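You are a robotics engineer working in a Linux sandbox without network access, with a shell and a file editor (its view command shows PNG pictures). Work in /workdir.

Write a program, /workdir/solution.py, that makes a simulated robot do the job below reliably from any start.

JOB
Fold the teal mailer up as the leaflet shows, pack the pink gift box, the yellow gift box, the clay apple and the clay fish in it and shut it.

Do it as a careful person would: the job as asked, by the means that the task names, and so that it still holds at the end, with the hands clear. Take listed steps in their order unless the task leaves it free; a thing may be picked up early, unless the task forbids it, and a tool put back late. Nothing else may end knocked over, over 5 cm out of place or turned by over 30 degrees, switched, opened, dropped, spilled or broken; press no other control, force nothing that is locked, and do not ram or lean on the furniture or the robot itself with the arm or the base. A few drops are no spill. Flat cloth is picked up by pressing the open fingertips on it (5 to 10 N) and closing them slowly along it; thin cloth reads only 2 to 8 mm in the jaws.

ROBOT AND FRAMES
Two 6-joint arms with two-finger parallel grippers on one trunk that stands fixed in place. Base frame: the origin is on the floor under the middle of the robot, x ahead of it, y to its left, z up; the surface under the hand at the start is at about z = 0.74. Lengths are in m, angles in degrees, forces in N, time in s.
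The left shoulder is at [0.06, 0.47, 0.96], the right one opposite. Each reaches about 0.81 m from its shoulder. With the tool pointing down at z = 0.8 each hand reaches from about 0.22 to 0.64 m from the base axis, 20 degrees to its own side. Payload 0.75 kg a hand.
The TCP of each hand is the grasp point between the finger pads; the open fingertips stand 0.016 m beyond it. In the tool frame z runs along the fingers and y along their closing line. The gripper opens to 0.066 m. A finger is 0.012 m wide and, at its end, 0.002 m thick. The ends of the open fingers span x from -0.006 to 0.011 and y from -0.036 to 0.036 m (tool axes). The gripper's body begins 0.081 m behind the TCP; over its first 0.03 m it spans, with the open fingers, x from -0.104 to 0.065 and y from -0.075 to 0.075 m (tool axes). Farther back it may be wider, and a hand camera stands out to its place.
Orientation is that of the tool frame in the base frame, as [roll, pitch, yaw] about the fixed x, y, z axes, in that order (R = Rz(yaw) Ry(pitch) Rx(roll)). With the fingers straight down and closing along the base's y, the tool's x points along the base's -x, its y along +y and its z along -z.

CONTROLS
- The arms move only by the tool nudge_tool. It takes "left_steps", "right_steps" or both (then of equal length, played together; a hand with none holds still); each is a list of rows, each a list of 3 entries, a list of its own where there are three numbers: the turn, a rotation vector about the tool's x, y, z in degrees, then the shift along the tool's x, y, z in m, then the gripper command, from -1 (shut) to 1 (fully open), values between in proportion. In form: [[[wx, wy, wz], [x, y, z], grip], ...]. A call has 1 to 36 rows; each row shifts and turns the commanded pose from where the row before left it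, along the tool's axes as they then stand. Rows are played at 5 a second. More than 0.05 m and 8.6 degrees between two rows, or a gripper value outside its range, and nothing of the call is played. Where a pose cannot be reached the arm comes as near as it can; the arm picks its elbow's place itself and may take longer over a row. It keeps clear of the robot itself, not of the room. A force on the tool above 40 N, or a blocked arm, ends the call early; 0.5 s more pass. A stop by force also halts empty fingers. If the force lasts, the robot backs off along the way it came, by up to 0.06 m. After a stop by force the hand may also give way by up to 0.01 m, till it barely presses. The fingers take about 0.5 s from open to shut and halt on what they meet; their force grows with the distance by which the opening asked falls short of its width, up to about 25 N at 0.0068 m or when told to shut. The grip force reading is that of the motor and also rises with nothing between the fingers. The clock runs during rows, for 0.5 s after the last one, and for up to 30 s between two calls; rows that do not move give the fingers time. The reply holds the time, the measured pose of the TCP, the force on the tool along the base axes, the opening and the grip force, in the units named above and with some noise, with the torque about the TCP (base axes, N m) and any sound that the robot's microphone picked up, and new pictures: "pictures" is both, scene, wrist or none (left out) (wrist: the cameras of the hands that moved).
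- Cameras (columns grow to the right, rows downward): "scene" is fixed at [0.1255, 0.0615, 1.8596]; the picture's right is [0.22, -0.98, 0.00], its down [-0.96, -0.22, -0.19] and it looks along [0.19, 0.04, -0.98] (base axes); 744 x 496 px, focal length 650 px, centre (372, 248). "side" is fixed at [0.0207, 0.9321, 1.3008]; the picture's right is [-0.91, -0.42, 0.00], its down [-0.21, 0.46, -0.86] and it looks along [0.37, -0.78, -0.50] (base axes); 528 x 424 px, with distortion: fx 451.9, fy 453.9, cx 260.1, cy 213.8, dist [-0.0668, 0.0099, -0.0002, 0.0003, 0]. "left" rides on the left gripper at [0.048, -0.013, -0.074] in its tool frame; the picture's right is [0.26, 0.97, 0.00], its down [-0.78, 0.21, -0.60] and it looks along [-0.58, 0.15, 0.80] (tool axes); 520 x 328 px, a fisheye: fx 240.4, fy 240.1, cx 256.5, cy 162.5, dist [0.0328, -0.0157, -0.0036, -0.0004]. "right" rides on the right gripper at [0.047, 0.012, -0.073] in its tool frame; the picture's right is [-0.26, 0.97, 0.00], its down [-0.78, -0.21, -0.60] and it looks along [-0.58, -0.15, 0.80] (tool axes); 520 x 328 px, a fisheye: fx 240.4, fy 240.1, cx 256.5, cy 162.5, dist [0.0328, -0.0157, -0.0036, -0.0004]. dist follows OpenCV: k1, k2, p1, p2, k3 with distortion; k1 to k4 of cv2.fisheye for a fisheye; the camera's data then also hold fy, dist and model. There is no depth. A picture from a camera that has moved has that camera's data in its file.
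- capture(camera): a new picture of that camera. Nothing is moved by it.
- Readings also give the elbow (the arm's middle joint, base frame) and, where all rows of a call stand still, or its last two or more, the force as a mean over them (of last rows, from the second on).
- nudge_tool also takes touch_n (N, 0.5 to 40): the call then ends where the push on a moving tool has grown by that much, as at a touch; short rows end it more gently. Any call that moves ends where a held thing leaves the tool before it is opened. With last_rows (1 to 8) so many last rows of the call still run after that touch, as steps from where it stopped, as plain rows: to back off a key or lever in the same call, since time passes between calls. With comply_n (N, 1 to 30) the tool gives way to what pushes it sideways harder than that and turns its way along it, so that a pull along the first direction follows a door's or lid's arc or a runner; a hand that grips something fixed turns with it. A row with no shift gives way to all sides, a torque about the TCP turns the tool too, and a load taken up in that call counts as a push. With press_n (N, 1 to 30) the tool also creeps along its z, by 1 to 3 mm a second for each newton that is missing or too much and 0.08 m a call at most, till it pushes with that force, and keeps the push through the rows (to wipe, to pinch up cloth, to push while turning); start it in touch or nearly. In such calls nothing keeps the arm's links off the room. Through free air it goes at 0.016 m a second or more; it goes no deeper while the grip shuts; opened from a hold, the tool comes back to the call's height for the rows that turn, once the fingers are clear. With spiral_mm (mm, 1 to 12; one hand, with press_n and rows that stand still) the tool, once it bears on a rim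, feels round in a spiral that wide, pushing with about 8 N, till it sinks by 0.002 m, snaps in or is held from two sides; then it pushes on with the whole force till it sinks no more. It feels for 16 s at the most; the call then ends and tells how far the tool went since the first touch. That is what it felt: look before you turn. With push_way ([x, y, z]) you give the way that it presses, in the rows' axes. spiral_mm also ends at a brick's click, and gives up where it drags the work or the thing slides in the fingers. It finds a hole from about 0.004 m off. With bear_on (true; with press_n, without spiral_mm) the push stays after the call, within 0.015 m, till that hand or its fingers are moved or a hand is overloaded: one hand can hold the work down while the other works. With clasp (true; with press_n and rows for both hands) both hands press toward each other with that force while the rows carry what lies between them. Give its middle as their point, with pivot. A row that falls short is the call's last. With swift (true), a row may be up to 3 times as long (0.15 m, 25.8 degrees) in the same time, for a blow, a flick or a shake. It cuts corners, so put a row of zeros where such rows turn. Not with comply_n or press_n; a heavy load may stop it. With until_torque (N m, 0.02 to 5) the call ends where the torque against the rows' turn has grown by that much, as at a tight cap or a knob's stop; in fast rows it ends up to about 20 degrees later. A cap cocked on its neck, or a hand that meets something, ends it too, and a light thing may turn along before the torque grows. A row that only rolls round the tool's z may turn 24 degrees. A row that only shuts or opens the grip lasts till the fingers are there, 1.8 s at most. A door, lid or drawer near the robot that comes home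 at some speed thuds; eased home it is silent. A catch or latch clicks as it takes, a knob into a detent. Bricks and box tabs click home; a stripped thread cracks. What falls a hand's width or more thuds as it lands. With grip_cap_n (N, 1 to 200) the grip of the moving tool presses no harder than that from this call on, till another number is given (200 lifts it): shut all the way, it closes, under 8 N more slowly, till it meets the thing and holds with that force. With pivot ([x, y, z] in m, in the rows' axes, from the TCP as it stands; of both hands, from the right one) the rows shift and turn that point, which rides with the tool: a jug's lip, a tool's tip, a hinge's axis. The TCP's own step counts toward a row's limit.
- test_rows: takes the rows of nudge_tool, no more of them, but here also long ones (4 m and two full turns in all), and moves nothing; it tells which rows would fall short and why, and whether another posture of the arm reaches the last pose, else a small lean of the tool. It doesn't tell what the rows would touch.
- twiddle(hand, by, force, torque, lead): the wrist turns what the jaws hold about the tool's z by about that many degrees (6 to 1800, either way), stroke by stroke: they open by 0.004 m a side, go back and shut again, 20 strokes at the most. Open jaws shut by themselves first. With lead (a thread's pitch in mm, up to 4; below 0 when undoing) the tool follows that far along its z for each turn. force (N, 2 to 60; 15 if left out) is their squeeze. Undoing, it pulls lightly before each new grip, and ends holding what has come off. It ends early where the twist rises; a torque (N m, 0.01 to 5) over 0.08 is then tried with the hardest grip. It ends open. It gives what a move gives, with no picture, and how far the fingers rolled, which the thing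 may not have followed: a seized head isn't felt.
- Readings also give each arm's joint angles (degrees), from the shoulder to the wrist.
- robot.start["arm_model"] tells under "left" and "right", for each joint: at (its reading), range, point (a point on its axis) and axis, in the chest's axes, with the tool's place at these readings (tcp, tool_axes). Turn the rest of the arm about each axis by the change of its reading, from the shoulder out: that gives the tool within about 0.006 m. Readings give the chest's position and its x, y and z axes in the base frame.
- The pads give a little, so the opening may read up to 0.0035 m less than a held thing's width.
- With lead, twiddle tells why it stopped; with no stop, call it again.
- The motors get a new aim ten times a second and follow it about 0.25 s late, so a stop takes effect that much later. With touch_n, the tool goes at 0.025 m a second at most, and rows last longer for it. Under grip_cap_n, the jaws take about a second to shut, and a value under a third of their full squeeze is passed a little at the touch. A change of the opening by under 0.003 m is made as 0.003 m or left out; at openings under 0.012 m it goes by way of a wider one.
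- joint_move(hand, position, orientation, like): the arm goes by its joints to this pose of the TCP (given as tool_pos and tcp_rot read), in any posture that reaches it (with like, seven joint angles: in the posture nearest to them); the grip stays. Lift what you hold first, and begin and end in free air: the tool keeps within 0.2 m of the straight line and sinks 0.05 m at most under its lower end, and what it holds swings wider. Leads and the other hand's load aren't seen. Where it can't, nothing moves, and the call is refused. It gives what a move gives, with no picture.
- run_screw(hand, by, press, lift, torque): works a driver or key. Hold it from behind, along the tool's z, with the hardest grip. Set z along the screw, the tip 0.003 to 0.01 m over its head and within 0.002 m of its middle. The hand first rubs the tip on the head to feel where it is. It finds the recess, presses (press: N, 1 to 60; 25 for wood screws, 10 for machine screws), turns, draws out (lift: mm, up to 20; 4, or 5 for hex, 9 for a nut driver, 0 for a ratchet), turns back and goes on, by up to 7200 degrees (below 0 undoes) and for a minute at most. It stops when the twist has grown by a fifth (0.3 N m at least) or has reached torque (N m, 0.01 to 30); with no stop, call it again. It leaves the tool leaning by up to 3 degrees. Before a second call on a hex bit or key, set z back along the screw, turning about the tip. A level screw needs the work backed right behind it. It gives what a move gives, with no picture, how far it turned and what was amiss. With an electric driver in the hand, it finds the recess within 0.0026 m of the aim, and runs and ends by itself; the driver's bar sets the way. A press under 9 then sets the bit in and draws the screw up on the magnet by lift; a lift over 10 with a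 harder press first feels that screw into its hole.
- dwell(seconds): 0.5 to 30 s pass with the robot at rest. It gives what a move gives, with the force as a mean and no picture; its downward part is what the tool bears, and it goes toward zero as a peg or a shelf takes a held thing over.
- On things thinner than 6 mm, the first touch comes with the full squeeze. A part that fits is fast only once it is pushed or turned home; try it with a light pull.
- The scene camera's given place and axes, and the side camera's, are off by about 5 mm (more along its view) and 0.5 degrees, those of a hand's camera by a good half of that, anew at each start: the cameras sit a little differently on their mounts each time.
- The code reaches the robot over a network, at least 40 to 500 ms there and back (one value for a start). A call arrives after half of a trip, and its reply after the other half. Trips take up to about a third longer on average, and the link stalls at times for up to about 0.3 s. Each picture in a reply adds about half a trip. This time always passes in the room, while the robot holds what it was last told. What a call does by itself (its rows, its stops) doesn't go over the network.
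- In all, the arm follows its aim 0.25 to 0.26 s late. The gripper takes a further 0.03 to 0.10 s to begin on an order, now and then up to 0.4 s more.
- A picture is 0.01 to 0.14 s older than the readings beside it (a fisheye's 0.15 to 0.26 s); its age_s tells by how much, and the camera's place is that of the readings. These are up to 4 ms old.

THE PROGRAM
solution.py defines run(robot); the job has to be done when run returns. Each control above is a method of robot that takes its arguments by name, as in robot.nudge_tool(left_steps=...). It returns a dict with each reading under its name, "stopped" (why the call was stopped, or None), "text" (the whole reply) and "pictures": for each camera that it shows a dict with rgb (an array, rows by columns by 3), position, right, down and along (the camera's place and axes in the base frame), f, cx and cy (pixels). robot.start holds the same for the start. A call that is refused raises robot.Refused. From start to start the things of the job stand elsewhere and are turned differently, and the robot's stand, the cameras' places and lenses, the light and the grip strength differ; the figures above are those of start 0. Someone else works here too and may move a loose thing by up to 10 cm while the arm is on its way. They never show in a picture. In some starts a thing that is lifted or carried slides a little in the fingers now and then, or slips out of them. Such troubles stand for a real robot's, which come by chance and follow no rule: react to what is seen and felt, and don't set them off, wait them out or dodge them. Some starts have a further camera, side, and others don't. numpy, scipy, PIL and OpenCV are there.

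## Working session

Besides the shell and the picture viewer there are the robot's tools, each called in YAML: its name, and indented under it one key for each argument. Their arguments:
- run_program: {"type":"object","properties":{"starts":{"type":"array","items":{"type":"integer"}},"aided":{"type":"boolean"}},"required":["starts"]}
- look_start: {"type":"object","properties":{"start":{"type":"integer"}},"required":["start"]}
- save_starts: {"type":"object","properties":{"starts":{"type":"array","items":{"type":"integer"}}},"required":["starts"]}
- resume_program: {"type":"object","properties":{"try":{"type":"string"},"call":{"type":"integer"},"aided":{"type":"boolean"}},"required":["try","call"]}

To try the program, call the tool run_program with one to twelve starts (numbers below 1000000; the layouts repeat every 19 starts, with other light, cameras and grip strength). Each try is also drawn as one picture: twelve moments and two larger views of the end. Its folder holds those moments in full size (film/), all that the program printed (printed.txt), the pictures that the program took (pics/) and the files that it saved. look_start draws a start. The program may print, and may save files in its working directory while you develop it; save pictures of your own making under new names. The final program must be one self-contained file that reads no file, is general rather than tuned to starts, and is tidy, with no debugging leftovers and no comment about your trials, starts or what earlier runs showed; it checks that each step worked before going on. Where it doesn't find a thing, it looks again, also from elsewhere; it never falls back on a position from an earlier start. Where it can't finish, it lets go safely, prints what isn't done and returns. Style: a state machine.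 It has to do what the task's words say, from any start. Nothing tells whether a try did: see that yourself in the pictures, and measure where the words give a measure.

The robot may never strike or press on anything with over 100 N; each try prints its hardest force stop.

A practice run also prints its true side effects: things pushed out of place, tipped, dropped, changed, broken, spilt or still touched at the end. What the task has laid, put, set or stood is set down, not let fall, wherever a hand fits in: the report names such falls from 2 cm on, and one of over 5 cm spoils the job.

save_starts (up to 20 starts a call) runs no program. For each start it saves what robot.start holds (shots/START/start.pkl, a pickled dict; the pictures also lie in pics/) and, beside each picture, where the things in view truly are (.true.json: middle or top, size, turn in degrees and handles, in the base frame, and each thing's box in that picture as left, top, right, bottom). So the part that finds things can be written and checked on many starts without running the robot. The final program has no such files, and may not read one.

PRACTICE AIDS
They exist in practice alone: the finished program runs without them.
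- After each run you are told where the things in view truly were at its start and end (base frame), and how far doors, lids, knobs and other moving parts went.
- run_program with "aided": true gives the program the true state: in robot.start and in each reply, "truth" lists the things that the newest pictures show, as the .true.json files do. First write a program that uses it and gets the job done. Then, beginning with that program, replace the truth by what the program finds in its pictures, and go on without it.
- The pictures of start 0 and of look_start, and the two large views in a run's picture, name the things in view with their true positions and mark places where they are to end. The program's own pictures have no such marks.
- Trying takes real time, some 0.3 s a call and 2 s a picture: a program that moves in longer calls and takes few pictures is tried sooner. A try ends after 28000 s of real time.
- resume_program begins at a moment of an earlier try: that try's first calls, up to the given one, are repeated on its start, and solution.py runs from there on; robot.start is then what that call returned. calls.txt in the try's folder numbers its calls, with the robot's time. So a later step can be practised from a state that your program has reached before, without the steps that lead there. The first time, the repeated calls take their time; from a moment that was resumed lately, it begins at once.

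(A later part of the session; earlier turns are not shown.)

```bash
cd /workdir && sed -n 1,440p solution.py
```

```text
"""Folds the teal mailer, packs four things into it and shuts it.

Lengths are in mm, angles in degrees unless said otherwise, forces in N. The mailer's frame lies on the
table under the middle of its base: u runs along the long side to the right, v toward the lid, z up.
"""
import re
from collections import Counter, namedtuple
from contextlib import suppress
from itertools import product

import cv2
import numpy as np
from scipy.spatial.transform import Rotation

TABLE = 740.0
UP = np.array([0.0, 0.0, 1.0])


class Trouble(Exception):
    """A step did not work and cannot be put right."""


class Stopped(Exception):
    """A move was cut short."""


# ---------------------------------------------------------------- geometry

def vec(*values):
    return np.array(values, float)


def unit(v):
    return np.asarray(v, float) / np.linalg.norm(v)


def cosd(angle):
    return np.cos(np.radians(angle))


def sind(angle):
    return np.sin(np.radians(angle))


def wrap(angle, period=360.0):
    return (angle + period / 2) % period - period / 2


def heading(angle):
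    return vec(cosd(angle), sind(angle), 0)


def bearing(v):
    return float(np.degrees(np.arctan2(v[1], v[0])))


def turn(rotation_vector):
    """The matrix of a rotation vector given in degrees."""
    return cv2.Rodrigues(np.radians(np.asarray(rotation_vector, float)))[0]


def turn_vector(matrix):
    return Rotation.from_matrix(matrix).as_rotvec(degrees=True)


def to_front(angle):
    """Tips a hand over toward the front of the mailer, or turns the back wall up."""
    return turn([angle, 0, 0])


def about_y(angle):
    return turn([0, angle, 0])


def about_z(angle):
    return turn([0, 0, angle])


class Frame:
    """A rigid placement: calling it takes local points to the outer frame."""

    def __init__(self, origin=(0, 0, 0), axes=np.eye(3)):
        self.origin, self.axes = np.array(origin, float), np.array(axes, float)

    @classmethod
    def on_table(cls, x, y, yaw):
        return cls((x, y, TABLE), about_z(yaw))

    @property
    def yaw(self):
        return bearing(self.axes[:, 0])

    def __call__(self, points):
        return np.asarray(points, float) @ self.axes.T + self.origin

    def local(self, points):
        return (np.asarray(points, float) - self.origin) @ self.axes

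    def __matmul__(self, inner):
        return Frame(self(inner.origin), self.axes @ inner.axes)

    def inverse(self):
        return Frame(self.local([0, 0, 0]), self.axes.T)


# ---------------------------------------------------------------- the mailer

BOARD = 3.0
WALL_HINGE, LID_HINGE, TUCK_HINGE = 59.0, 118.2, 233.2
EAR_HINGE, WING_HINGE = 90.0, 82.0
OUTER_HINGE, TOP_HINGE, INNER_HINGE, INNER_END = 93.2, 152.2, 159.1, 215.7
EAR_END = 144.0
SIDES = {1: "right", -1: "left"}
ENDS = {-1: "front", 1: "back"}

Panel = namedtuple("Panel", "parent hinge outward outline")


def mailer_panels():
    """The panels of the flat blank, parents first: each turns up about a line through `hinge`."""
    def both_ways(half):
        return half + [(-u, v) for u, v in reversed(half)]

    def panel(parent, hinge, outward, outline, su=1, sv=1):
        flip = vec(su, sv, 1)
        points = np.array([(u, v, BOARD / 2) for u, v in outline]) * flip
        if cv2.contourArea(points[:, :2].astype(np.float32), oriented=True) < 0:
            points = points[::-1]
        return Panel(parent, vec(*hinge, BOARD / 2) * flip, vec(*outward, 0) * flip, points)

    panels = {"base": panel(None, (0, 0), (0, 0), both_ways([(OUTER_HINGE, -WALL_HINGE), (OUTER_HINGE, WALL_HINGE)]))}
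    for end, name in ENDS.items():
        top = 117.5 if end < 0 else LID_HINGE
        panels[name] = panel("base", (0, WALL_HINGE), (0, 1), both_ways([(90, WALL_HINGE), (90, top)]), sv=end)
    panels["lid"] = panel("back", (0, LID_HINGE), (0, 1), both_ways([(82.5, LID_HINGE), (82.5, TUCK_HINGE)]))
    panels["tuck"] = panel("lid", (0, TUCK_HINGE), (0, 1),
                           both_ways([(77, TUCK_HINGE), (77, 266), (75, 275), (67, 283.5), (57, 285.8)]))
    for s, side in SIDES.items():
        for end, name in ENDS.items():
            panels[f"{side} {name} ear"] = panel(name, (EAR_HINGE, 0), (1, 0), [
                (90, 62), (EAR_END, 64), (EAR_END, 99.5), (120, 113.5), (90, 116)], s, end)
        panels[f"{side} outer"] = panel("base", (OUTER_HINGE, 0), (1, 0), [
            (OUTER_HINGE, -60), (TOP_HINGE, -60), (TOP_HINGE, 60), (OUTER_HINGE, 60)], s)
        panels[f"{side} top"] = panel(f"{side} outer", (TOP_HINGE, 0), (1, 0), [
            (TOP_HINGE, -56), (INNER_HINGE, -56), (INNER_HINGE, 56), (TOP_HINGE, 56)], s)
        panels[f"{side} inner"] = panel(f"{side} top", (INNER_HINGE, 0), (1, 0), [
            (INNER_HINGE, -56), (INNER_END, -53), (INNER_END, 53), (INNER_HINGE, 56)], s)
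        panels[f"{side} wing"] = panel("lid", (WING_HINGE, 0), (1, 0), [
            (82, 121), (102, 129.7), (114, 140.6), (124, 155.4), (132, 169.6), (132, 208.6), (82, 225.7)], s)
    return panels


PANELS = mailer_panels()


def panel_frames(folds):
    """For each panel, the placement that takes its flat coordinates to the mailer's frame."""
    frames = {"base": Frame()}
    for name, panel in PANELS.items():
        if panel.parent:
            axes = turn(np.cross(panel.outward, UP) * folds.get(name, 0.0))
            frames[name] = frames[panel.parent] @ Frame(panel.hinge - axes @ panel.hinge, axes)
    return frames


# ---------------------------------------------------------------- arms

TIP = vec(2.5, 0, 16)                    # the middle of the fingertips, from the TCP
FULL_OPENING = 66.0
OPEN, SHUT = 1.0, -1.0
JOINTS = [0, 1, 3, 4, 5, 6]              # the readings that belong to real joints
PLAY = vec(0.07, 0.8, 0.33, 0.35, 0.35, 0.22)       # how far friction holds a joint behind its aim
WEIGHT = vec(0, 9, 2, 0, 2.5, 0)                    # each joint sags as under this weight at the fingertips
STIFFNESS = vec(72, 270, 260, 90, 150, 10) * 1000   # N mm per radian
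FRESH_TRIM = vec(0, 0.3, 0, 0.3, 0.1, -0.25)        # what commands lack after they were set to a reading
NEUTRAL = vec(0, 0, 0, 0, 90, 0)                    # of two wrist postures, the one nearer to this is taken

Way = namedtuple("Way", "tip axes grip push", defaults=(None, None, None, None))
Way.__doc__ = "A pose of the fingertips, a grip and the force to press with; None keeps what was."


def opening(width):
    return 2 * width / FULL_OPENING - 1


def tool(camera_side, lean=0.0, toward=0.0):
    """Tool axes: fingers down, the big camera block toward `camera_side`, then leaned to point `toward`."""
    x = -heading(camera_side)
    return turn(np.cross(heading(toward), UP) * lean) @ np.column_stack([x, np.cross(-UP, x), -UP])


class Arm:
    """One arm: its kinematics, what its readings are off by, and what it was last told."""

    def __init__(self, side, start):
        self.side, self.name = side, SIDES[side]
        model = start["arm_model"][self.name]
        points = np.array(model["point"])[JOINTS] * 1000 + np.array(start["chest position"]) * 1000
        self.shoulder = points[1].round(0)
        self.upper_arm, self.forearm, self.hand = vec(60, 0, 300), 300.0, 200.0
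        self.range = np.array(model["range"], float)[JOINTS]
        self.offsets, self.shift = np.zeros(6), np.zeros(3)
        self.grip, self.push = OPEN, np.zeros(3)
        self.read(start)
        self.relax()
        self.reset_command()

    def chain(self, q):
        """The TCP's frame, and a point on and the direction of each joint's axis."""
        s = self.side
        waist = about_z(s * q[0])
        upper = waist @ about_y(q[1])
        fore = upper @ about_y(q[2])
        rolled = fore @ about_z(s * q[3])
        axes = rolled @ about_y(q[4]) @ about_z(s * q[5])
        elbow = self.shoulder + upper @ self.upper_arm
        wrist = elbow + fore[:, 2] * self.forearm
        points = np.array([self.shoulder, self.shoulder, elbow, wrist, wrist, wrist])
        lines = np.array([s * UP, waist[:, 1], waist[:, 1], s * fore[:, 2], rolled[:, 1], s * axes[:, 2]])
        return Frame(wrist + axes[:, 2] * self.hand, axes), points, lines

    def tip_at(self, q):
        return Frame(self.shift) @ self.chain(q)[0] @ Frame(TIP)

    def solve(self, tcp, near):
        """The joint angles nearest to `near` that give this TCP frame, ranges aside; None if it is too far."""
        reach = tcp.origin - tcp.axes[:, 2] * self.hand - self.shoulder
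        span, upper = np.linalg.norm(reach), np.linalg.norm(self.upper_arm)
        if span >= upper + self.forearm:
            return None
        slope = bearing([reach[2], np.hypot(*reach[:2])])
        bends = [np.degrees(np.arccos((a * a + span * span - b * b) / (2 * a * span)))
                 for a, b in ((upper, self.forearm), (self.forearm, upper))]
        q1 = slope - bends[0] - bearing(self.upper_arm[::-2])
        q2 = slope + bends[1] - q1
        w = (about_z(bearing(reach)) @ about_y(q1 + q2)).T @ tcp.axes
        roll, spin = self.side * bearing(w[:, 2]), self.side * bearing([-w[2, 0], w[2, 1]])
        pitch = np.degrees(np.arccos(np.clip(w[2, 2], -1, 1)))
        options = [vec(self.side * bearing(reach), q1, q2, wrap(roll + k), sign * pitch, wrap(spin + k))
                   for k, sign in ((0, 1), (180, -1))]
        return min(options, key=lambda q: np.abs(q - near)[3:5].sum())

    def joints_for(self, tip, axes, near):
        """The true joint angles for a pose of the fingertips; None if the arm cannot take it."""
        q = self.solve(Frame(tip - axes @ TIP - self.shift, axes), near)
        if q is None or np.any(np.abs(q - self.offsets - self.range.mean(1)) > np.ptp(self.range, axis=1) / 2 - 1.5):
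            return None
        return q

    def at_height(self, q, height):
        """These joint angles, changed so that the fingertips have a height, if a small change does that."""
        tips = self.tip_at(q)
        level = self.joints_for(vec(*tips.origin[:2], height), tips.axes, q)
        return level if level is not None and np.abs(level - q).max() < 20 else q

    def read(self, reply):
        """Takes a reply's readings; the tool's pose gives the joint angles more finely than they are listed."""
        axes = Rotation.from_euler("xyz", reply[self.name + "_tcp_rot"], degrees=True).as_matrix()
        self.reading = Frame(np.array(reply[self.name + "_tool_pos"]) * 1000, axes)
        self.joints = np.array(reply[self.name + "_joint angles"])[JOINTS]
        if abs(self.joints[4]) > 10:
            finer = self.solve(self.reading, self.joints)
            if finer is not None and np.abs(finer - self.joints).max() < 1:
                self.joints = finer
        self.width = reply[self.name + "_grip_width"] * 1000

    def relax(self):
        """Lets the next move begin from where the arm stands, without a push."""
        self.aim, self.push = self.joints + self.offsets, np.zeros(3)

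    def reset_command(self):
        """Follows the robot when it has set the commanded pose to the measured one."""
        self.command, self.trim = self.reading, FRESH_TRIM

    @property
    def pose(self):
        """Where the fingertips truly are."""
        return self.tip_at(self.joints + self.offsets)

    @property
    def goal(self):
        """Where the fingertips are meant to be."""
        return self.tip_at(self.aim)

    def command_for(self, q, moving, push):
        """The TCP frame to ask for so that the soft joints come to `q` and the tips press with `push`."""
        tcp, points, lines = self.chain(q)
        levers = np.cross(lines, tcp(TIP) - points)
        give = np.degrees((levers @ push + levers[:, 2] * WEIGHT) / STIFFNESS)
        asked = q - self.offsets + self.trim + PLAY * moving + give
        return self.chain(np.clip(asked, self.range[:, 0] + 0.2, self.range[:, 1] - 0.2))[0]

    def learn(self):
        """After a move through free air, trims later commands by a part of what the joints fell short."""
        self.trim = self.trim + 0.35 * np.clip(self.aim - self.offsets - self.joints, -1, 1)


class Hands:
    """Moves both arms along fingertip paths and takes the pictures."""

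    def __init__(self, robot):
        self.robot = robot
        self.arms = {side: Arm(side, robot.start) for side in SIDES}
        self.reply, self.clicks, self.adrift = robot.start, 0, False

    def take(self, reply):
        self.reply = reply
        self.clicks += str(reply.get("heard")).count("click")
        for arm in self.arms.values():
            arm.read(reply)

    @property
    def lost_hold(self):
        return "left the tool" in str(self.reply.get("stopped"))

    def trace(self, frame, ways, step=30.0, swing=7.0, by_joints=False):
        """Rows of (joint angles, grip, push) for each side, the ways of both sides played together."""
        rows = {side: [(self.arms[side].aim, self.arms[side].grip, self.arms[side].push)] for side in ways}
        for i in range(max(map(len, ways.values()))):
            legs, count = {}, 1
            for side, path in ways.items():
                arm, way = self.arms[side], path[i] if i < len(path) else Way()
                q, grip, push = rows[side][-1]
                start = arm.tip_at(q)
                end = Frame(start.origin if way.tip is None else frame(way.tip),
                            start.axes if way.axes is None else frame.axes @ way.axes)
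                twist = turn_vector(start.axes.T @ end.axes)
                last = arm.joints_for(end.origin, end.axes, NEUTRAL if by_joints else q)
                if last is None:
                    raise Stopped(f"the {arm.name} hand cannot reach {end.origin.round()}")
                angle = np.abs(last - q)[3:].sum() if by_joints else np.linalg.norm(twist)
                count = max(count, int(np.ceil(max(np.linalg.norm(end.origin - start.origin) / step, angle / swing))))
                legs[side] = (q, last, start, end, twist, grip, grip if way.grip is None else way.grip,
                              push, push if way.push is None else frame.axes @ way.push)
            for side, (q, last, start, end, twist, grip0, grip1, push0, push1) in legs.items():
                for t in np.arange(1, count + 1) / count:
                    tip = start.origin + (end.origin - start.origin) * t
                    arm = self.arms[side]
                    now = arm.at_height(q + (last - q) * t, tip[2]) if by_joints else \
                        arm.joints_for(tip, start.axes @ turn(twist * t), rows[side][-1][0])
                    if now is None or np.abs(now - rows[side][-1][0]).max() > 60:
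                        raise Stopped(f"the {arm.name} hand cannot pass {tip.round()}")
                    rows[side].append((now, grip0 + (grip1 - grip0) * t, push0 + (push1 - push0) * t))
        return rows

    def move(self, frame, ways, step=30.0, swing=7.0, by_joints=False, **options):
        """Plays paths given in `frame` as {side: [Way, ...]}; returns whether they ran to their end.

        `by_joints` is for free air: the joints turn evenly, and the tips do not keep to a straight line.
        """
        rows = self.trace(frame, ways, step, swing, by_joints)
        commands = {}
        for side, path in rows.items():
            arm, moving = self.arms[side], np.zeros(6)
            commands[side] = []
            for (before, _, _), (q, grip, push) in zip(path, path[1:] + path[-1:]):
                moving = np.clip(moving + (q - before) / 0.15, -1, 1)
                commands[side].append((arm.command_for(q, moving, push), grip))
            commands[side].append((arm.command_for(q, 0, push), grip))
            arm.aim, arm.grip, arm.push = path[-1]
        done = self.play(commands, **options)
        for side in ways if done and by_joints else ():
            self.arms[side].learn()
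        return done

    def play(self, commands, **options):
        """Sends TCP frames as rows, split where a row would be too long and into calls of 36 rows."""
        steps = {side: [] for side in commands}
        poses = {side: [self.arms[side].command] for side in commands}
        for targets in zip(*commands.values()):
            legs = {side: (poses[side][-1], frame, turn_vector(poses[side][-1].axes.T @ frame.axes), grip)
                    for side, (frame, grip) in zip(commands, targets)}
            parts = 1 + int(max(max(np.linalg.norm(b.origin - a.origin) / 48, np.linalg.norm(twist) / 8.3)
                                for a, b, twist, _ in legs.values()))
            for side, (a, b, twist, grip) in legs.items():
                for _ in range(parts):
                    shift = (b.origin - a.origin) @ poses[side][-1].axes / parts
                    steps[side].append([(twist / parts).tolist(), (shift / 1000).tolist(), float(grip)])
                    poses[side].append(poses[side][-1] @ Frame(shift, turn(twist / parts)))
        for first in range(0, len(next(iter(steps.values()))), 36):
            rows = {SIDES[side] + "_steps": path[first:first + 36] for side, path in steps.items()}
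            self.take(self.robot.nudge_tool(**rows, **options))
            short = re.search(r"out of reach\D*(\d+)", self.reply["text"])
            for side, path in poses.items():
                self.arms[side].command = path[min(first + (int(short[1]) if short else 36), len(path) - 1)]
            if self.reply["stopped"]:
                for arm in self.arms.values():
                    arm.reset_command()
            if self.reply["stopped"] or short:
                self.adrift = True
                for side in commands:
                    self.arms[side].relax()
                return False
        return True

    def realign(self):
        """Rows count from a commanded pose that a stop leaves uncertain; a joint move sets it to the reading."""
        for arm in self.arms.values():
            self.take(self.robot.joint_move(
                hand=arm.name, position=(arm.command.origin / 1000).tolist(),
                orientation=Rotation.from_matrix(arm.command.axes).as_euler("xyz", degrees=True).tolist(),
                like=list(self.reply[arm.name + "_joint angles"])))
            arm.reset_command()
        self.adrift = False

    def wait(self, seconds):
        self.take(self.robot.dwell(seconds=seconds))


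# ---------------------------------------------------------------- pictures

BEIGE = vec(215, 205, 170)               # each picture's colours are scaled so that the table has this one
THING_HEIGHT = 19.0

Thing = namedtuple("Thing", "hue width length square")
Thing.__doc__ = "Bounds on the logs of green over red and of blue over green, the size, and whether it is a box."
THINGS = {
    "pink gift box": Thing(((-0.55, -0.16), (-0.12, 0.2)), 42, 52, True),
    "yellow gift box": Thing(((-0.32, 0.0), (-3, -0.5)), 42, 52, True),
    "clay fish": Thing(((0.13, 1.0), (0.06, 0.6)), 29, 48, False),
    "clay apple": Thing(((-3, -0.48), (-0.45, 0.2)), 38, 41, False),
}
Sighting = namedtuple("Sighting", "place heading")


def table_grid(centre, reach, cell, height=0.0):
    """Points on a level plane: x grows with the row and y with the column."""
    x, y = np.meshgrid(*(np.arange(-r, r + 0.1, cell) + c for c, r in zip(centre, reach)), indexing="ij")
    return np.stack([x, y, np.full_like(x, TABLE + height)], -1)


def edge_samples(spacing=7.0):
    """Points along all panels' edges, in flat coordinates: the points, the edges' directions and the panels."""
    rows = []
    for number, panel in enumerate(PANELS.values()):
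        for a, b in zip(panel.outline, np.roll(panel.outline, -1, 0)):
            count = int(np.ceil(np.linalg.norm(b - a) / spacing))
            rows += [(a + (b - a) * k / count, unit(b - a), number, k > 0) for k in range(count)]
    return tuple(np.array(column) for column in zip(*rows))
```

```bash
cd /workdir && sed -n 441,860p solution.py
```

```text
EDGE_POINTS, EDGE_WAYS, EDGE_PANELS, NO_CORNER = edge_samples()


class Shape:
    """The mailer at some place and with some folds."""

    def __init__(self, mailer, folds):
        self.mailer, self.folds = mailer, folds
        frames = [mailer @ frame for frame in panel_frames(folds).values()]
        self.origins, self.axes = np.array([f.origin for f in frames]), np.array([f.axes for f in frames])

    def __call__(self, points, panels=EDGE_PANELS):
        return np.einsum("nij,nj->ni", self.axes[panels], points) + self.origins[panels]

    def changed(self, change):
        """A copy with amounts added to x, y and yaw, and to folds by their names."""
        x, y = self.mailer.origin[:2] + [change.get("x", 0), change.get("y", 0)]
        return Shape(Frame.on_table(x, y, self.mailer.yaw + change.get("yaw", 0)),
                     {name: self.folds.get(name, 0.0) + change.get(name, 0) for name in PANELS})


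class View:
    """A picture with its lens, its camera's place in the base frame, and what its pixels show."""

    def __init__(self, picture):
        self.given = self.pose = Frame(np.array(picture["position"]) * 1000, Rotation.from_matrix(
            np.column_stack([picture["right"], picture["down"], picture["along"]])).as_matrix())
        self.focal, self.centre = vec(picture["f"], picture.get("fy", picture["f"])), vec(picture["cx"], picture["cy"])
        self.lens = picture["dist"] if picture.get("model") == "fisheye" else None
        rgb = picture["rgb"].astype(np.float32)
        rgb[..., 0] *= np.where(rgb[..., 0] < 252, 1.0, 1.1)       # overexposed red is truly brighter than it reads
        rgb = cv2.GaussianBlur(rgb, (0, 0), 0.8)
        glare = rgb[..., 0] > 250
        rgb *= BEIGE / self.table_colour(rgb)
        self.red = rgb[..., 0]
        self.hue = np.diff(np.log(rgb + 6), axis=2)
        self.teal = self.shows(((0.36, 3), (-0.25, 0.08)))
        self.black, self.dark = rgb.max(2) < 35, (rgb.max(2) < 88) & ~self.teal
        self.table = (self.shows(((-0.16, 0.08), (-0.34, -0.08))) | glare) & ~self.dark
        self.evidence = self.teal - 1.0 * ((self.red > 80) & ~self.teal)

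    def table_colour(self, rgb):
        """The colour that the lit table has in the picture; the tint is taken where it is not overexposed."""
        colours = self.sample(rgb, table_grid((420, 0), (150, 480), 6)).reshape(-1, 3)
        red, green, blue = colours.T
        colours = colours[(red > 70) & (green > 0.7 * red) & (green < 1.25 * red) & (blue > 0.55 * green)]
        if not len(colours):
            return BEIGE
        lit = colours[colours[:, 0] > 0.65 * np.percentile(colours[:, 0], 80)]
        sound = lit[lit.max(1) < 250]
        tint = np.median(sound if len(sound) >= 20 else lit, 0)
        return tint * np.median(lit[:, 0]) / tint[0]

    def shows(self, bounds):
        low, high = np.transpose(bounds)
        return np.all((self.hue > low) & (self.hue < high), axis=2)

    def project(self, points, pose=None):
        """The columns and rows at which points show; whole numbers are the middles of pixels."""
        p = (pose or self.pose).local(points)
        across = np.hypot(p[..., 0], p[..., 1]) + 1e-9
        if self.lens is None:
            radius = across / np.maximum(p[..., 2], 1)
        else:
            angle = np.minimum(np.arctan2(across, p[..., 2]), 1.35)
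            radius = angle * np.polyval([*self.lens[::-1], 1], angle ** 2)
        return p[..., :2] * (radius / across)[..., None] * self.focal + self.centre - 0.5

    def sample(self, image, points):
        """The values that an image of this view has at a grid of points."""
        return self.pick(image, self.project(points))

    @staticmethod
    def pick(image, pixels):
        return cv2.remap(image.astype(np.float32), pixels.astype(np.float32), None, cv2.INTER_LINEAR)

    def draw(self, shape):
        """The pixels that a shape would cover."""
        mask = np.zeros(self.red.shape, np.uint8)
        pixels = np.round(self.project(shape(EDGE_POINTS)) * 8).astype(np.int32)
        for outline in np.split(pixels, np.flatnonzero(np.diff(EDGE_PANELS)) + 1):
            cv2.fillPoly(mask, [outline], 1, shift=3)
        return mask

    def score(self, shape):
        """How many more teal pixels than other bright ones the shape covers, as an area in mm2."""
        scale = np.linalg.norm(self.pose.origin - shape.mailer.origin) / self.focal[0]
        return cv2.sumElems(cv2.copyTo(self.evidence, self.draw(shape)))[0] * scale ** 2

    def misfit(self, shape):
        """The share of the shape's pixels that are not teal, plus that of teal ones which stick out of it."""
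        mask = self.draw(shape)
        inner, outer = cv2.erode(mask, np.ones((5, 5))) > 0, cv2.dilate(mask, np.ones((5, 5))) > 0
        blobs = cv2.connectedComponents(self.teal.astype(np.uint8))[1]
        joined = np.isin(blobs, blobs[inner & self.teal])
        wrong = np.sum(inner & self.table) + np.sum(joined & ~outer)
        return wrong / max(np.sum(inner & self.teal), 1)

    def marks(self, shape, reach):
        """Pairs points of the shape's outline with the nearest edges from teal to bright in the picture.

        Gives the points and their panels, and the edges' pixels and normals.
        """
        middle = self.project(shape(EDGE_POINTS))
        along = self.project(shape(EDGE_POINTS + EDGE_WAYS)) - middle
        normals = along[:, ::-1] * (1, -1) / (np.linalg.norm(along, axis=1)[:, None] + 1e-9)
        covered = self.pick(self.draw(shape), middle[:, None] + normals[:, None] * vec(-2.2, 2.2)[:, None]) > 0.5
        normals[covered[:, 1]] *= -1
        face = np.sign(np.sum((self.project(shape(EDGE_POINTS + UP)) - middle) * normals, 1))
        points = EDGE_POINTS + face[:, None] * UP * BOARD / 2
        keep = (covered[:, 0] != covered[:, 1]) & NO_CORNER
        points, panels, normals = points[keep], EDGE_PANELS[keep], normals[keep]
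        if not len(points):
            return points, panels, normals, normals
        steps = np.arange(-reach - 3, reach + 3.1, 0.5)
        start = self.project(shape(points, panels))
        lines = start[:, None] + normals[:, None] * steps[:, None]
        teal, red = self.pick(self.teal, lines), self.pick(self.red, lines)
        valid = (teal[:, :-12] > 0.5) & (teal[:, 12:] < 0.5) & (red[:, 12:] > np.maximum(red[:, :-12] + 35, 80))
        strength = valid * (red[:, 8:-4] - red[:, 4:-8]) / (1 + (steps[6:-6] / reach) ** 2)
        around = strength.argmax(1)[:, None] + np.arange(13)
        rise = np.maximum(np.diff(np.take_along_axis(red, around, 1)), 0) ** 2 + 1e-9
        pixels = start + normals * (np.sum(rise * (steps[around[:, 1:]] - 0.25), 1) / rise.sum(1))[:, None]
        found = strength.max(1) > 10
        return points[found], panels[found], pixels[found], normals[found]

    def spot(self, name, centre=(430, 0), reach=(250, 590), level=0.0, cell=2.0):
        """Finds one of the things around a place, on a level; gives its middle and the way of its length."""
        thing = THINGS[name]
        colour = self.shows(thing.hue) & ~self.black
        heights = (1, THING_HEIGHT - 1) if thing.square else (7, 12)
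        grids = [table_grid(centre, np.add(reach, 40), cell, level + height) for height in heights]
        low, high = (self.sample(colour, grid) > 0.5 for grid in grids)
        plain = self.sample(self.table | self.teal, grids[0]) > 0.5
        hidden = self.sample(1 - self.dark, grids[0]) < 0.5
        _, blobs, stats, _ = cv2.connectedComponentsWithStats(
            cv2.morphologyEx((low | high).astype(np.uint8), cv2.MORPH_CLOSE, disc(4 / cell)))
        found = []
        for blob in 1 + np.flatnonzero(stats[1:, cv2.CC_STAT_AREA] * cell ** 2 > 350):
            seen = hull(low & (blobs == blob)), hull(high & (blobs == blob))
            footprint, whole = seen[0] & seen[1], seen[0] | seen[1]
            points = grids[0][footprint > 0][:, :2]
            area = thing.width * thing.length * (1 if thing.square else 0.75)
            fullness = len(points) * cell ** 2 / area
            rim = cv2.dilate(whole, disc(9 / cell)) > cv2.dilate(whole, disc(3 / cell))
            if not 0.55 < fullness < 1.45 or np.mean(plain[rim]) < 0.55 or np.mean(high[footprint > 0]) < 0.4:
                continue
            middle, sides, angle = cv2.minAreaRect(points.astype(np.float32))
            way = angle + 90 * (sides[1] > sides[0])
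            if not thing.square:
                middle, way = points.mean(0), bearing(np.linalg.eigh(np.cov(points.T))[1][:, 1])
            if np.all(np.abs(np.subtract(middle, centre)) < reach):
                found.append((abs(fullness - 1) + np.mean(hidden[rim]), Sighting(vec(*middle, TABLE + level), way)))
        return min(found, key=lambda pair: pair[0])[1] if found else None


def disc(radius):
    return cv2.getStructuringElement(cv2.MORPH_ELLIPSE, (2 * int(round(radius)) + 1,) * 2)


def hull(mask):
    filled = np.zeros(mask.shape, np.uint8)
    if mask.any():
        cv2.fillConvexPoly(filled, cv2.convexHull(cv2.findNonZero(mask.astype(np.uint8))), 1)
    return filled


def search(view, shape, turns, reach):
    """The best of all places within `reach` for the shape, turned by each of `turns`."""
    for _ in range(2):
        grid = table_grid(shape.mailer.origin[:2], (330 + reach,) * 2, 5.0)
        evidence, margin, options = view.sample(view.evidence, grid), int(reach / 5), []
        for yaw in turns:
            pattern = view.sample(view.draw(shape.changed({"yaw": yaw})), grid[margin:-margin, margin:-margin])
            _, score, _, (column, row) = cv2.minMaxLoc(cv2.matchTemplate(evidence, pattern, cv2.TM_CCORR))
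            options.append((score, 5 * (row - margin), 5 * (column - margin), yaw))
        shape = shape.changed(dict(zip(("x", "y", "yaw"), max(options)[1:])))
        turns, reach = range(-4, 5, 2), 30
    return shape


def fit_edges(views, arrange, spreads, reaches):
    """Adjusts unknowns, each expected within its spread of zero, until the outlines lie on the pictures' edges.

    `arrange` turns the unknowns into the shape and the cameras' poses. Gives the unknowns, and the share of the
    outline's points that fit well.
    """
    def misses(values):
        shape, poses = arrange(values * spreads)
        return np.concatenate([np.sum((view.project(shape(points, panels), pose) - pixels) * normals, 1)
                               for view, pose, (points, panels, pixels, normals) in zip(views, poses, marks)])

    values, identity = np.zeros(len(spreads)), np.eye(len(spreads))
    for reach in reaches:
        shape, poses = arrange(values * spreads)
        for view, pose in zip(views, poses):
            view.pose = pose
        marks = [view.marks(shape, reach) for view in views]
        left = misses(values)
        slopes = np.column_stack([(misses(values + row / 50) - left) * 50 for row in identity])
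        for _ in range(8):
            weighted = slopes.T * 0.25 / (max(reach / 5, 0.7) ** 2 + left ** 2)
            step = -np.linalg.solve(weighted @ slopes + identity, weighted @ left + values)
            values, left = values + step, left + slopes @ step
    return values * spreads, np.sum(np.abs(left) < 1.5) / max(len(left), 30)


def follow(views, shape, loose, ranges):
    """Finds the shape again: folds in `ranges` may lie anywhere in theirs, those in `loose` near their values."""
    def best(name, changes):
        scores = [sum(view.score(shape.changed({name: change})) for view in views) - 2 * abs(change)
                  for change in changes]
        return shape.changed({name: changes[int(np.argmax(scores))]})

    for stride in (8, 4):
        for name, (low, high) in ranges.items():
            shape = best(name, np.r_[0, np.arange(low, high + 1, stride) - shape.folds.get(name, 0)])
        for name, size in (("x", 0.5), ("y", 0.5), ("yaw", 0.25)):
            shape = best(name, np.arange(-4, 5) * stride * size)
    spreads = {"x": 6, "y": 6, "yaw": 3, **loose, **dict.fromkeys(ranges, 8)}
    poses = [view.pose for view in views]
    values, _ = fit_edges(views, lambda v: (shape.changed(dict(zip(spreads, v))), poses),
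                          np.array(list(spreads.values()), float), (12, 8, 5, 3, 3))
    return shape.changed(dict(zip(spreads, values)))


# ---------------------------------------------------------------- looking

AHEAD = Frame.on_table(0, 0, -90)        # the axes of a mailer that squarely faces the robot
ASIDE = vec(240, -20, 130)               # where a hand can turn freely beside the mailer
NO_PUSH = np.zeros(3)
WATCHING = Way(vec(240, -30, 180), about_z(8) @ tool(90, 48, 180), OPEN, NO_PUSH)
BEHIND = Way(vec(235, 85, 150), about_z(34) @ tool(90, 55, 180), OPEN, NO_PUSH)
ABOVE = Way(vec(230, -30, 225), about_z(15) @ tool(90, 70, 180), OPEN, NO_PUSH)
GAUGING = [Way(vec(200, -10, 230), tool(180, 22, 180)), Way(vec(250, 0, 110), tool(180, 52, 180)),
           Way(vec(160, 40, 120), tool(235, 10, 225)), Way(vec(160, -40, 140), tool(140, 4, 140)),
           Way(vec(140, -60, 110), tool(70, 16, 140)), BEHIND, WATCHING]
LOOKOUTS = [Way(vec(480, 310, 240), tool(90), OPEN, NO_PUSH), Way(vec(330, 400, 260), tool(90, 15, 90), OPEN, NO_PUSH),
            Way(vec(170, 330, 290), tool(90, 15, 90), OPEN, NO_PUSH)]
CAMERAS = {"right": 1, "left": -1, "scene": None}
SCENE_ERRORS = vec(5, 5, 10, 0.5, 0.5, 0.5)                                 # likely sizes, as true_pose takes them
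ARM_ERRORS = vec(3, 3, 6, 0.3, 0.3, 0.3, 0.7, 0.7, 0.7, 4, 2, 4, 3, 3, 2)
LOOSE = {"front": 2, "back": 3, "lid": 3, "tuck": 2, "left wing": 2, "right wing": 2}


def mirrored(way, side):
    """A way that is written for the right side of the mailer, for that side or the left one."""
    flip = vec(side, 1, 1)
    return Way(None if way.tip is None else way.tip * flip,
               None if way.axes is None else way.axes * flip[:, None] * vec(1, side, 1),
               way.grip, None if way.push is None else way.push * flip)


def true_pose(view, errors):
    """Where a camera truly was, given the errors of its mount and, on a hand, of the arm's joints and base."""
    pose = view.given @ Frame(errors[:3], turn(errors[3:6]))
    if view.arm is None:
        return pose
    true, read = view.arm.chain(view.joints + errors[6:12])[0], view.arm.chain(view.joints)[0]
    return Frame(errors[12:]) @ true @ read.inverse() @ pose


class Watcher(Hands):
    """Keeps track of the mailer's place and folds, and of what the arms' and cameras' data are off by."""

    def __init__(self, robot):
        super().__init__(robot)
        self.errors = dict.fromkeys(CAMERAS, np.zeros(len(ARM_ERRORS)))
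        self.shape, self.things, self.latched, self.packed = None, {}, set(), set()
        self.expected = {}               # for the folds being worked: the least, the likely and the largest angle

    @property
    def mailer(self):
        return self.shape.mailer

    @property
    def folds(self):
        return {name: self.shape.folds.get(name, 0.0) for name in PANELS}

    @property
    def stance(self):
        """A place near the mailer's, square to the robot, which both hands can look at."""
        x, y, _ = self.mailer.origin
        return Frame.on_table(np.clip(x, 350, 390), np.clip(y * 0.7, -110, 110), -90)

    def assume(self, folds):
        self.shape = Shape(self.mailer, {**self.folds, **folds})

    def go(self, frame, ways, **options):
        if not self.move(frame, ways, **options):
            raise Stopped(self.reply["stopped"] or "a pose was out of reach")

    def both(self, frame, ways, **options):
        """Moves the hands as each other's mirror image."""
        self.go(frame, {side: [mirrored(way, side) for way in ways] for side in SIDES}, **options)

    def view(self, camera):
        view = View(self.robot.capture(camera=camera)["pictures"][camera])
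        view.camera, view.arm = camera, self.arms.get(CAMERAS[camera])
        view.joints = view.arm and view.arm.joints
        view.pose = true_pose(view, self.errors[camera])
        return view

    def calibrate(self, views):
        """Finds what the arms and cameras are off by from views of the flat blank; tells how well they fit."""
        def split(values):
            parts = np.split(values, np.cumsum([3, len(ARM_ERRORS), len(ARM_ERRORS)]))
            return self.shape.changed(dict(zip(("x", "y", "yaw"), parts[0]))), dict(zip(CAMERAS, parts[1:]))

        def arrange(values):
            shape, errors = split(values)
            return shape, [true_pose(view, errors[view.camera]) for view in views]

        spreads = np.r_[15, 15, 2, ARM_ERRORS, ARM_ERRORS, SCENE_ERRORS]
        values, good = fit_edges(views, arrange, spreads, (36, 26, 18, 12, 8, 5, 3, 3))
        self.shape, self.errors = split(values)
        for arm in self.arms.values():
            _, offsets, arm.shift = np.split(self.errors[arm.name], [6, 12])
            arm.aim, arm.offsets = arm.aim + offsets - arm.offsets, offsets
        return good

    def gauge(self):
        """Takes pictures of the flat blank from many poses of the hands, and calibrates by them."""
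        views = []
        for way in GAUGING:
            self.both(self.stance, [way], by_joints=True)
            views += [self.view("right"), self.view("left")]
        views.append(self.view("scene"))
        self.shape = search(views[-1], self.shape, range(-30, 31, 6), 120)
        return self.calibrate(views)

    def locate(self, views):
        """Finds the mailer again in views, of which the scene camera's is the last."""
        scene, ranges = views[-1], {name: (low, high) for name, (low, _, high) in self.expected.items()}
        worked = Shape(self.mailer, {**self.folds, **{name: mid for name, (_, mid, _) in self.expected.items()}})
        fits = []
        for moved, guess in product((False, True), (worked, self.shape) if ranges else (worked,)):
            fits.append(follow(views, search(scene, guess, range(-60, 61, 6), 140) if moved else guess, LOOSE, ranges))
            if scene.misfit(fits[-1]) < 0.04:
                break
        self.shape, self.expected = min(fits, key=lambda fit: sum(view.misfit(fit) for view in views)), {}

    def look(self):
        """Looks at the mailer from both sides and from the top; after a fold, from further places that show it."""
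        views = []
        for way in [ABOVE] * ("tuck" in self.expected) + [BEHIND] * bool(self.expected) + [WATCHING]:
            self.both(self.stance, [way], by_joints=True)
            if self.adrift:
                self.realign()
            views += [self.view("right"), self.view("left")]
        self.locate(views + [self.view("scene")])

    def found(self, name, at):
        """Notes where a thing was seen, if it was: on the table, or within the walls of the finished mailer."""
        if at and len(self.latched) == 2 and np.all(np.abs(self.mailer.local(at.place)[:2]) < (75, 48)):
            self.packed.add(name)
        elif at:
            self.things[name] = at
        return bool(at)

    def seek(self, names):
        """Looks all over the table for things, from further places while one of them is missing."""
        for way in LOOKOUTS:
            self.both(AHEAD, [way], by_joints=True)
            for camera, side in reversed(CAMERAS.items()):
                view = self.view(camera)
                area = ((480, 0), (280, 590)) if side is None else ((450, view.pose.origin[1]), (250, 240))
                names = [name for name in names if not self.found(name, view.spot(name, *area))]
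                if not names:
                    return
        raise Trouble(f"the {names[0]} is nowhere to be seen")


# ---------------------------------------------------------------- carrying

GROUND = Frame.on_table(0, 0, 0)
HAND_CORNERS = np.array([(x, y, z) for xs, ys, zs in (
    ((-32, 22), (-75, 75), (-81,)), ((-104, 65), (-25, 25), (-81, -120)), ((-30, 30), (-32, 32), (-215,)))
    for x in xs for y in ys for z in zs]) - TIP
STAND_EDGE, STAND_TOP = 200.0, 110.0     # the hands keep ahead of the robot's stand or above it
GRIP_HEIGHT, CARRY, HOVER, OVER_WALL, TRAVEL = 4.0, 42.0, 70.0, 88.0, 125.0     # heights of the fingertips
GENTLE_GRIP, FULL_GRIP = 5.0, 200.0
WORK_ZONE = 360.0                        # the things lie farther out than this while the mailer is folded
PARKING = [(x, y) for y in (410, 460) for x in (390, 320, 460)]
DRAG_SPOTS = [(u * su, v * sv) for u, v in ((122, 0), (115, 84), (65, 88), (0, 88), (50, 0))
              for su in SIDES for sv in ENDS] + [(u, 170) for u in (-55, 0, 55)]

Grasp = namedtuple("Grasp", "twist lean")
Grasp.__doc__ = "The angle from a thing's length to the hand's camera block, and the fingers' lean toward that block."
Slot = namedtuple("Slot", "u v twist lean")
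SLOTS = {
    "pink gift box": Slot(25, 28, 90, -20),
    "yellow gift box": Slot(25, -19, 90, 0),
    "clay apple": Slot(-34, 29, 0, -20),
    "clay fish": Slot(-34, -18, 0, 0),
}


def hand_for(name):
    return int(np.sign(SLOTS[name].u))


def is_round(name):
    return THINGS[name].length < 1.15 * THINGS[name].width


def parking_grasps(name):
    twists = range(0, 360, 30) if is_round(name) else range(0, 360, 90) if THINGS[name].square else \
        [twist + off for twist in (0, 180) for off in (0, -30, 30)]
    return [Grasp(twist, lean) for twist in twists for lean in (0, 15, -15, 25, -25, 35, -35)]


def packing_grasps(name):
    slot = SLOTS[name]
    return [Grasp(slot.twist + twist, slot.lean) for twist in range(0, 360, 30 if is_round(name) else 180)]


def grasp_axes(grasp, at):
    return tool(at.heading + grasp.twist, grasp.lean, at.heading + grasp.twist)
```

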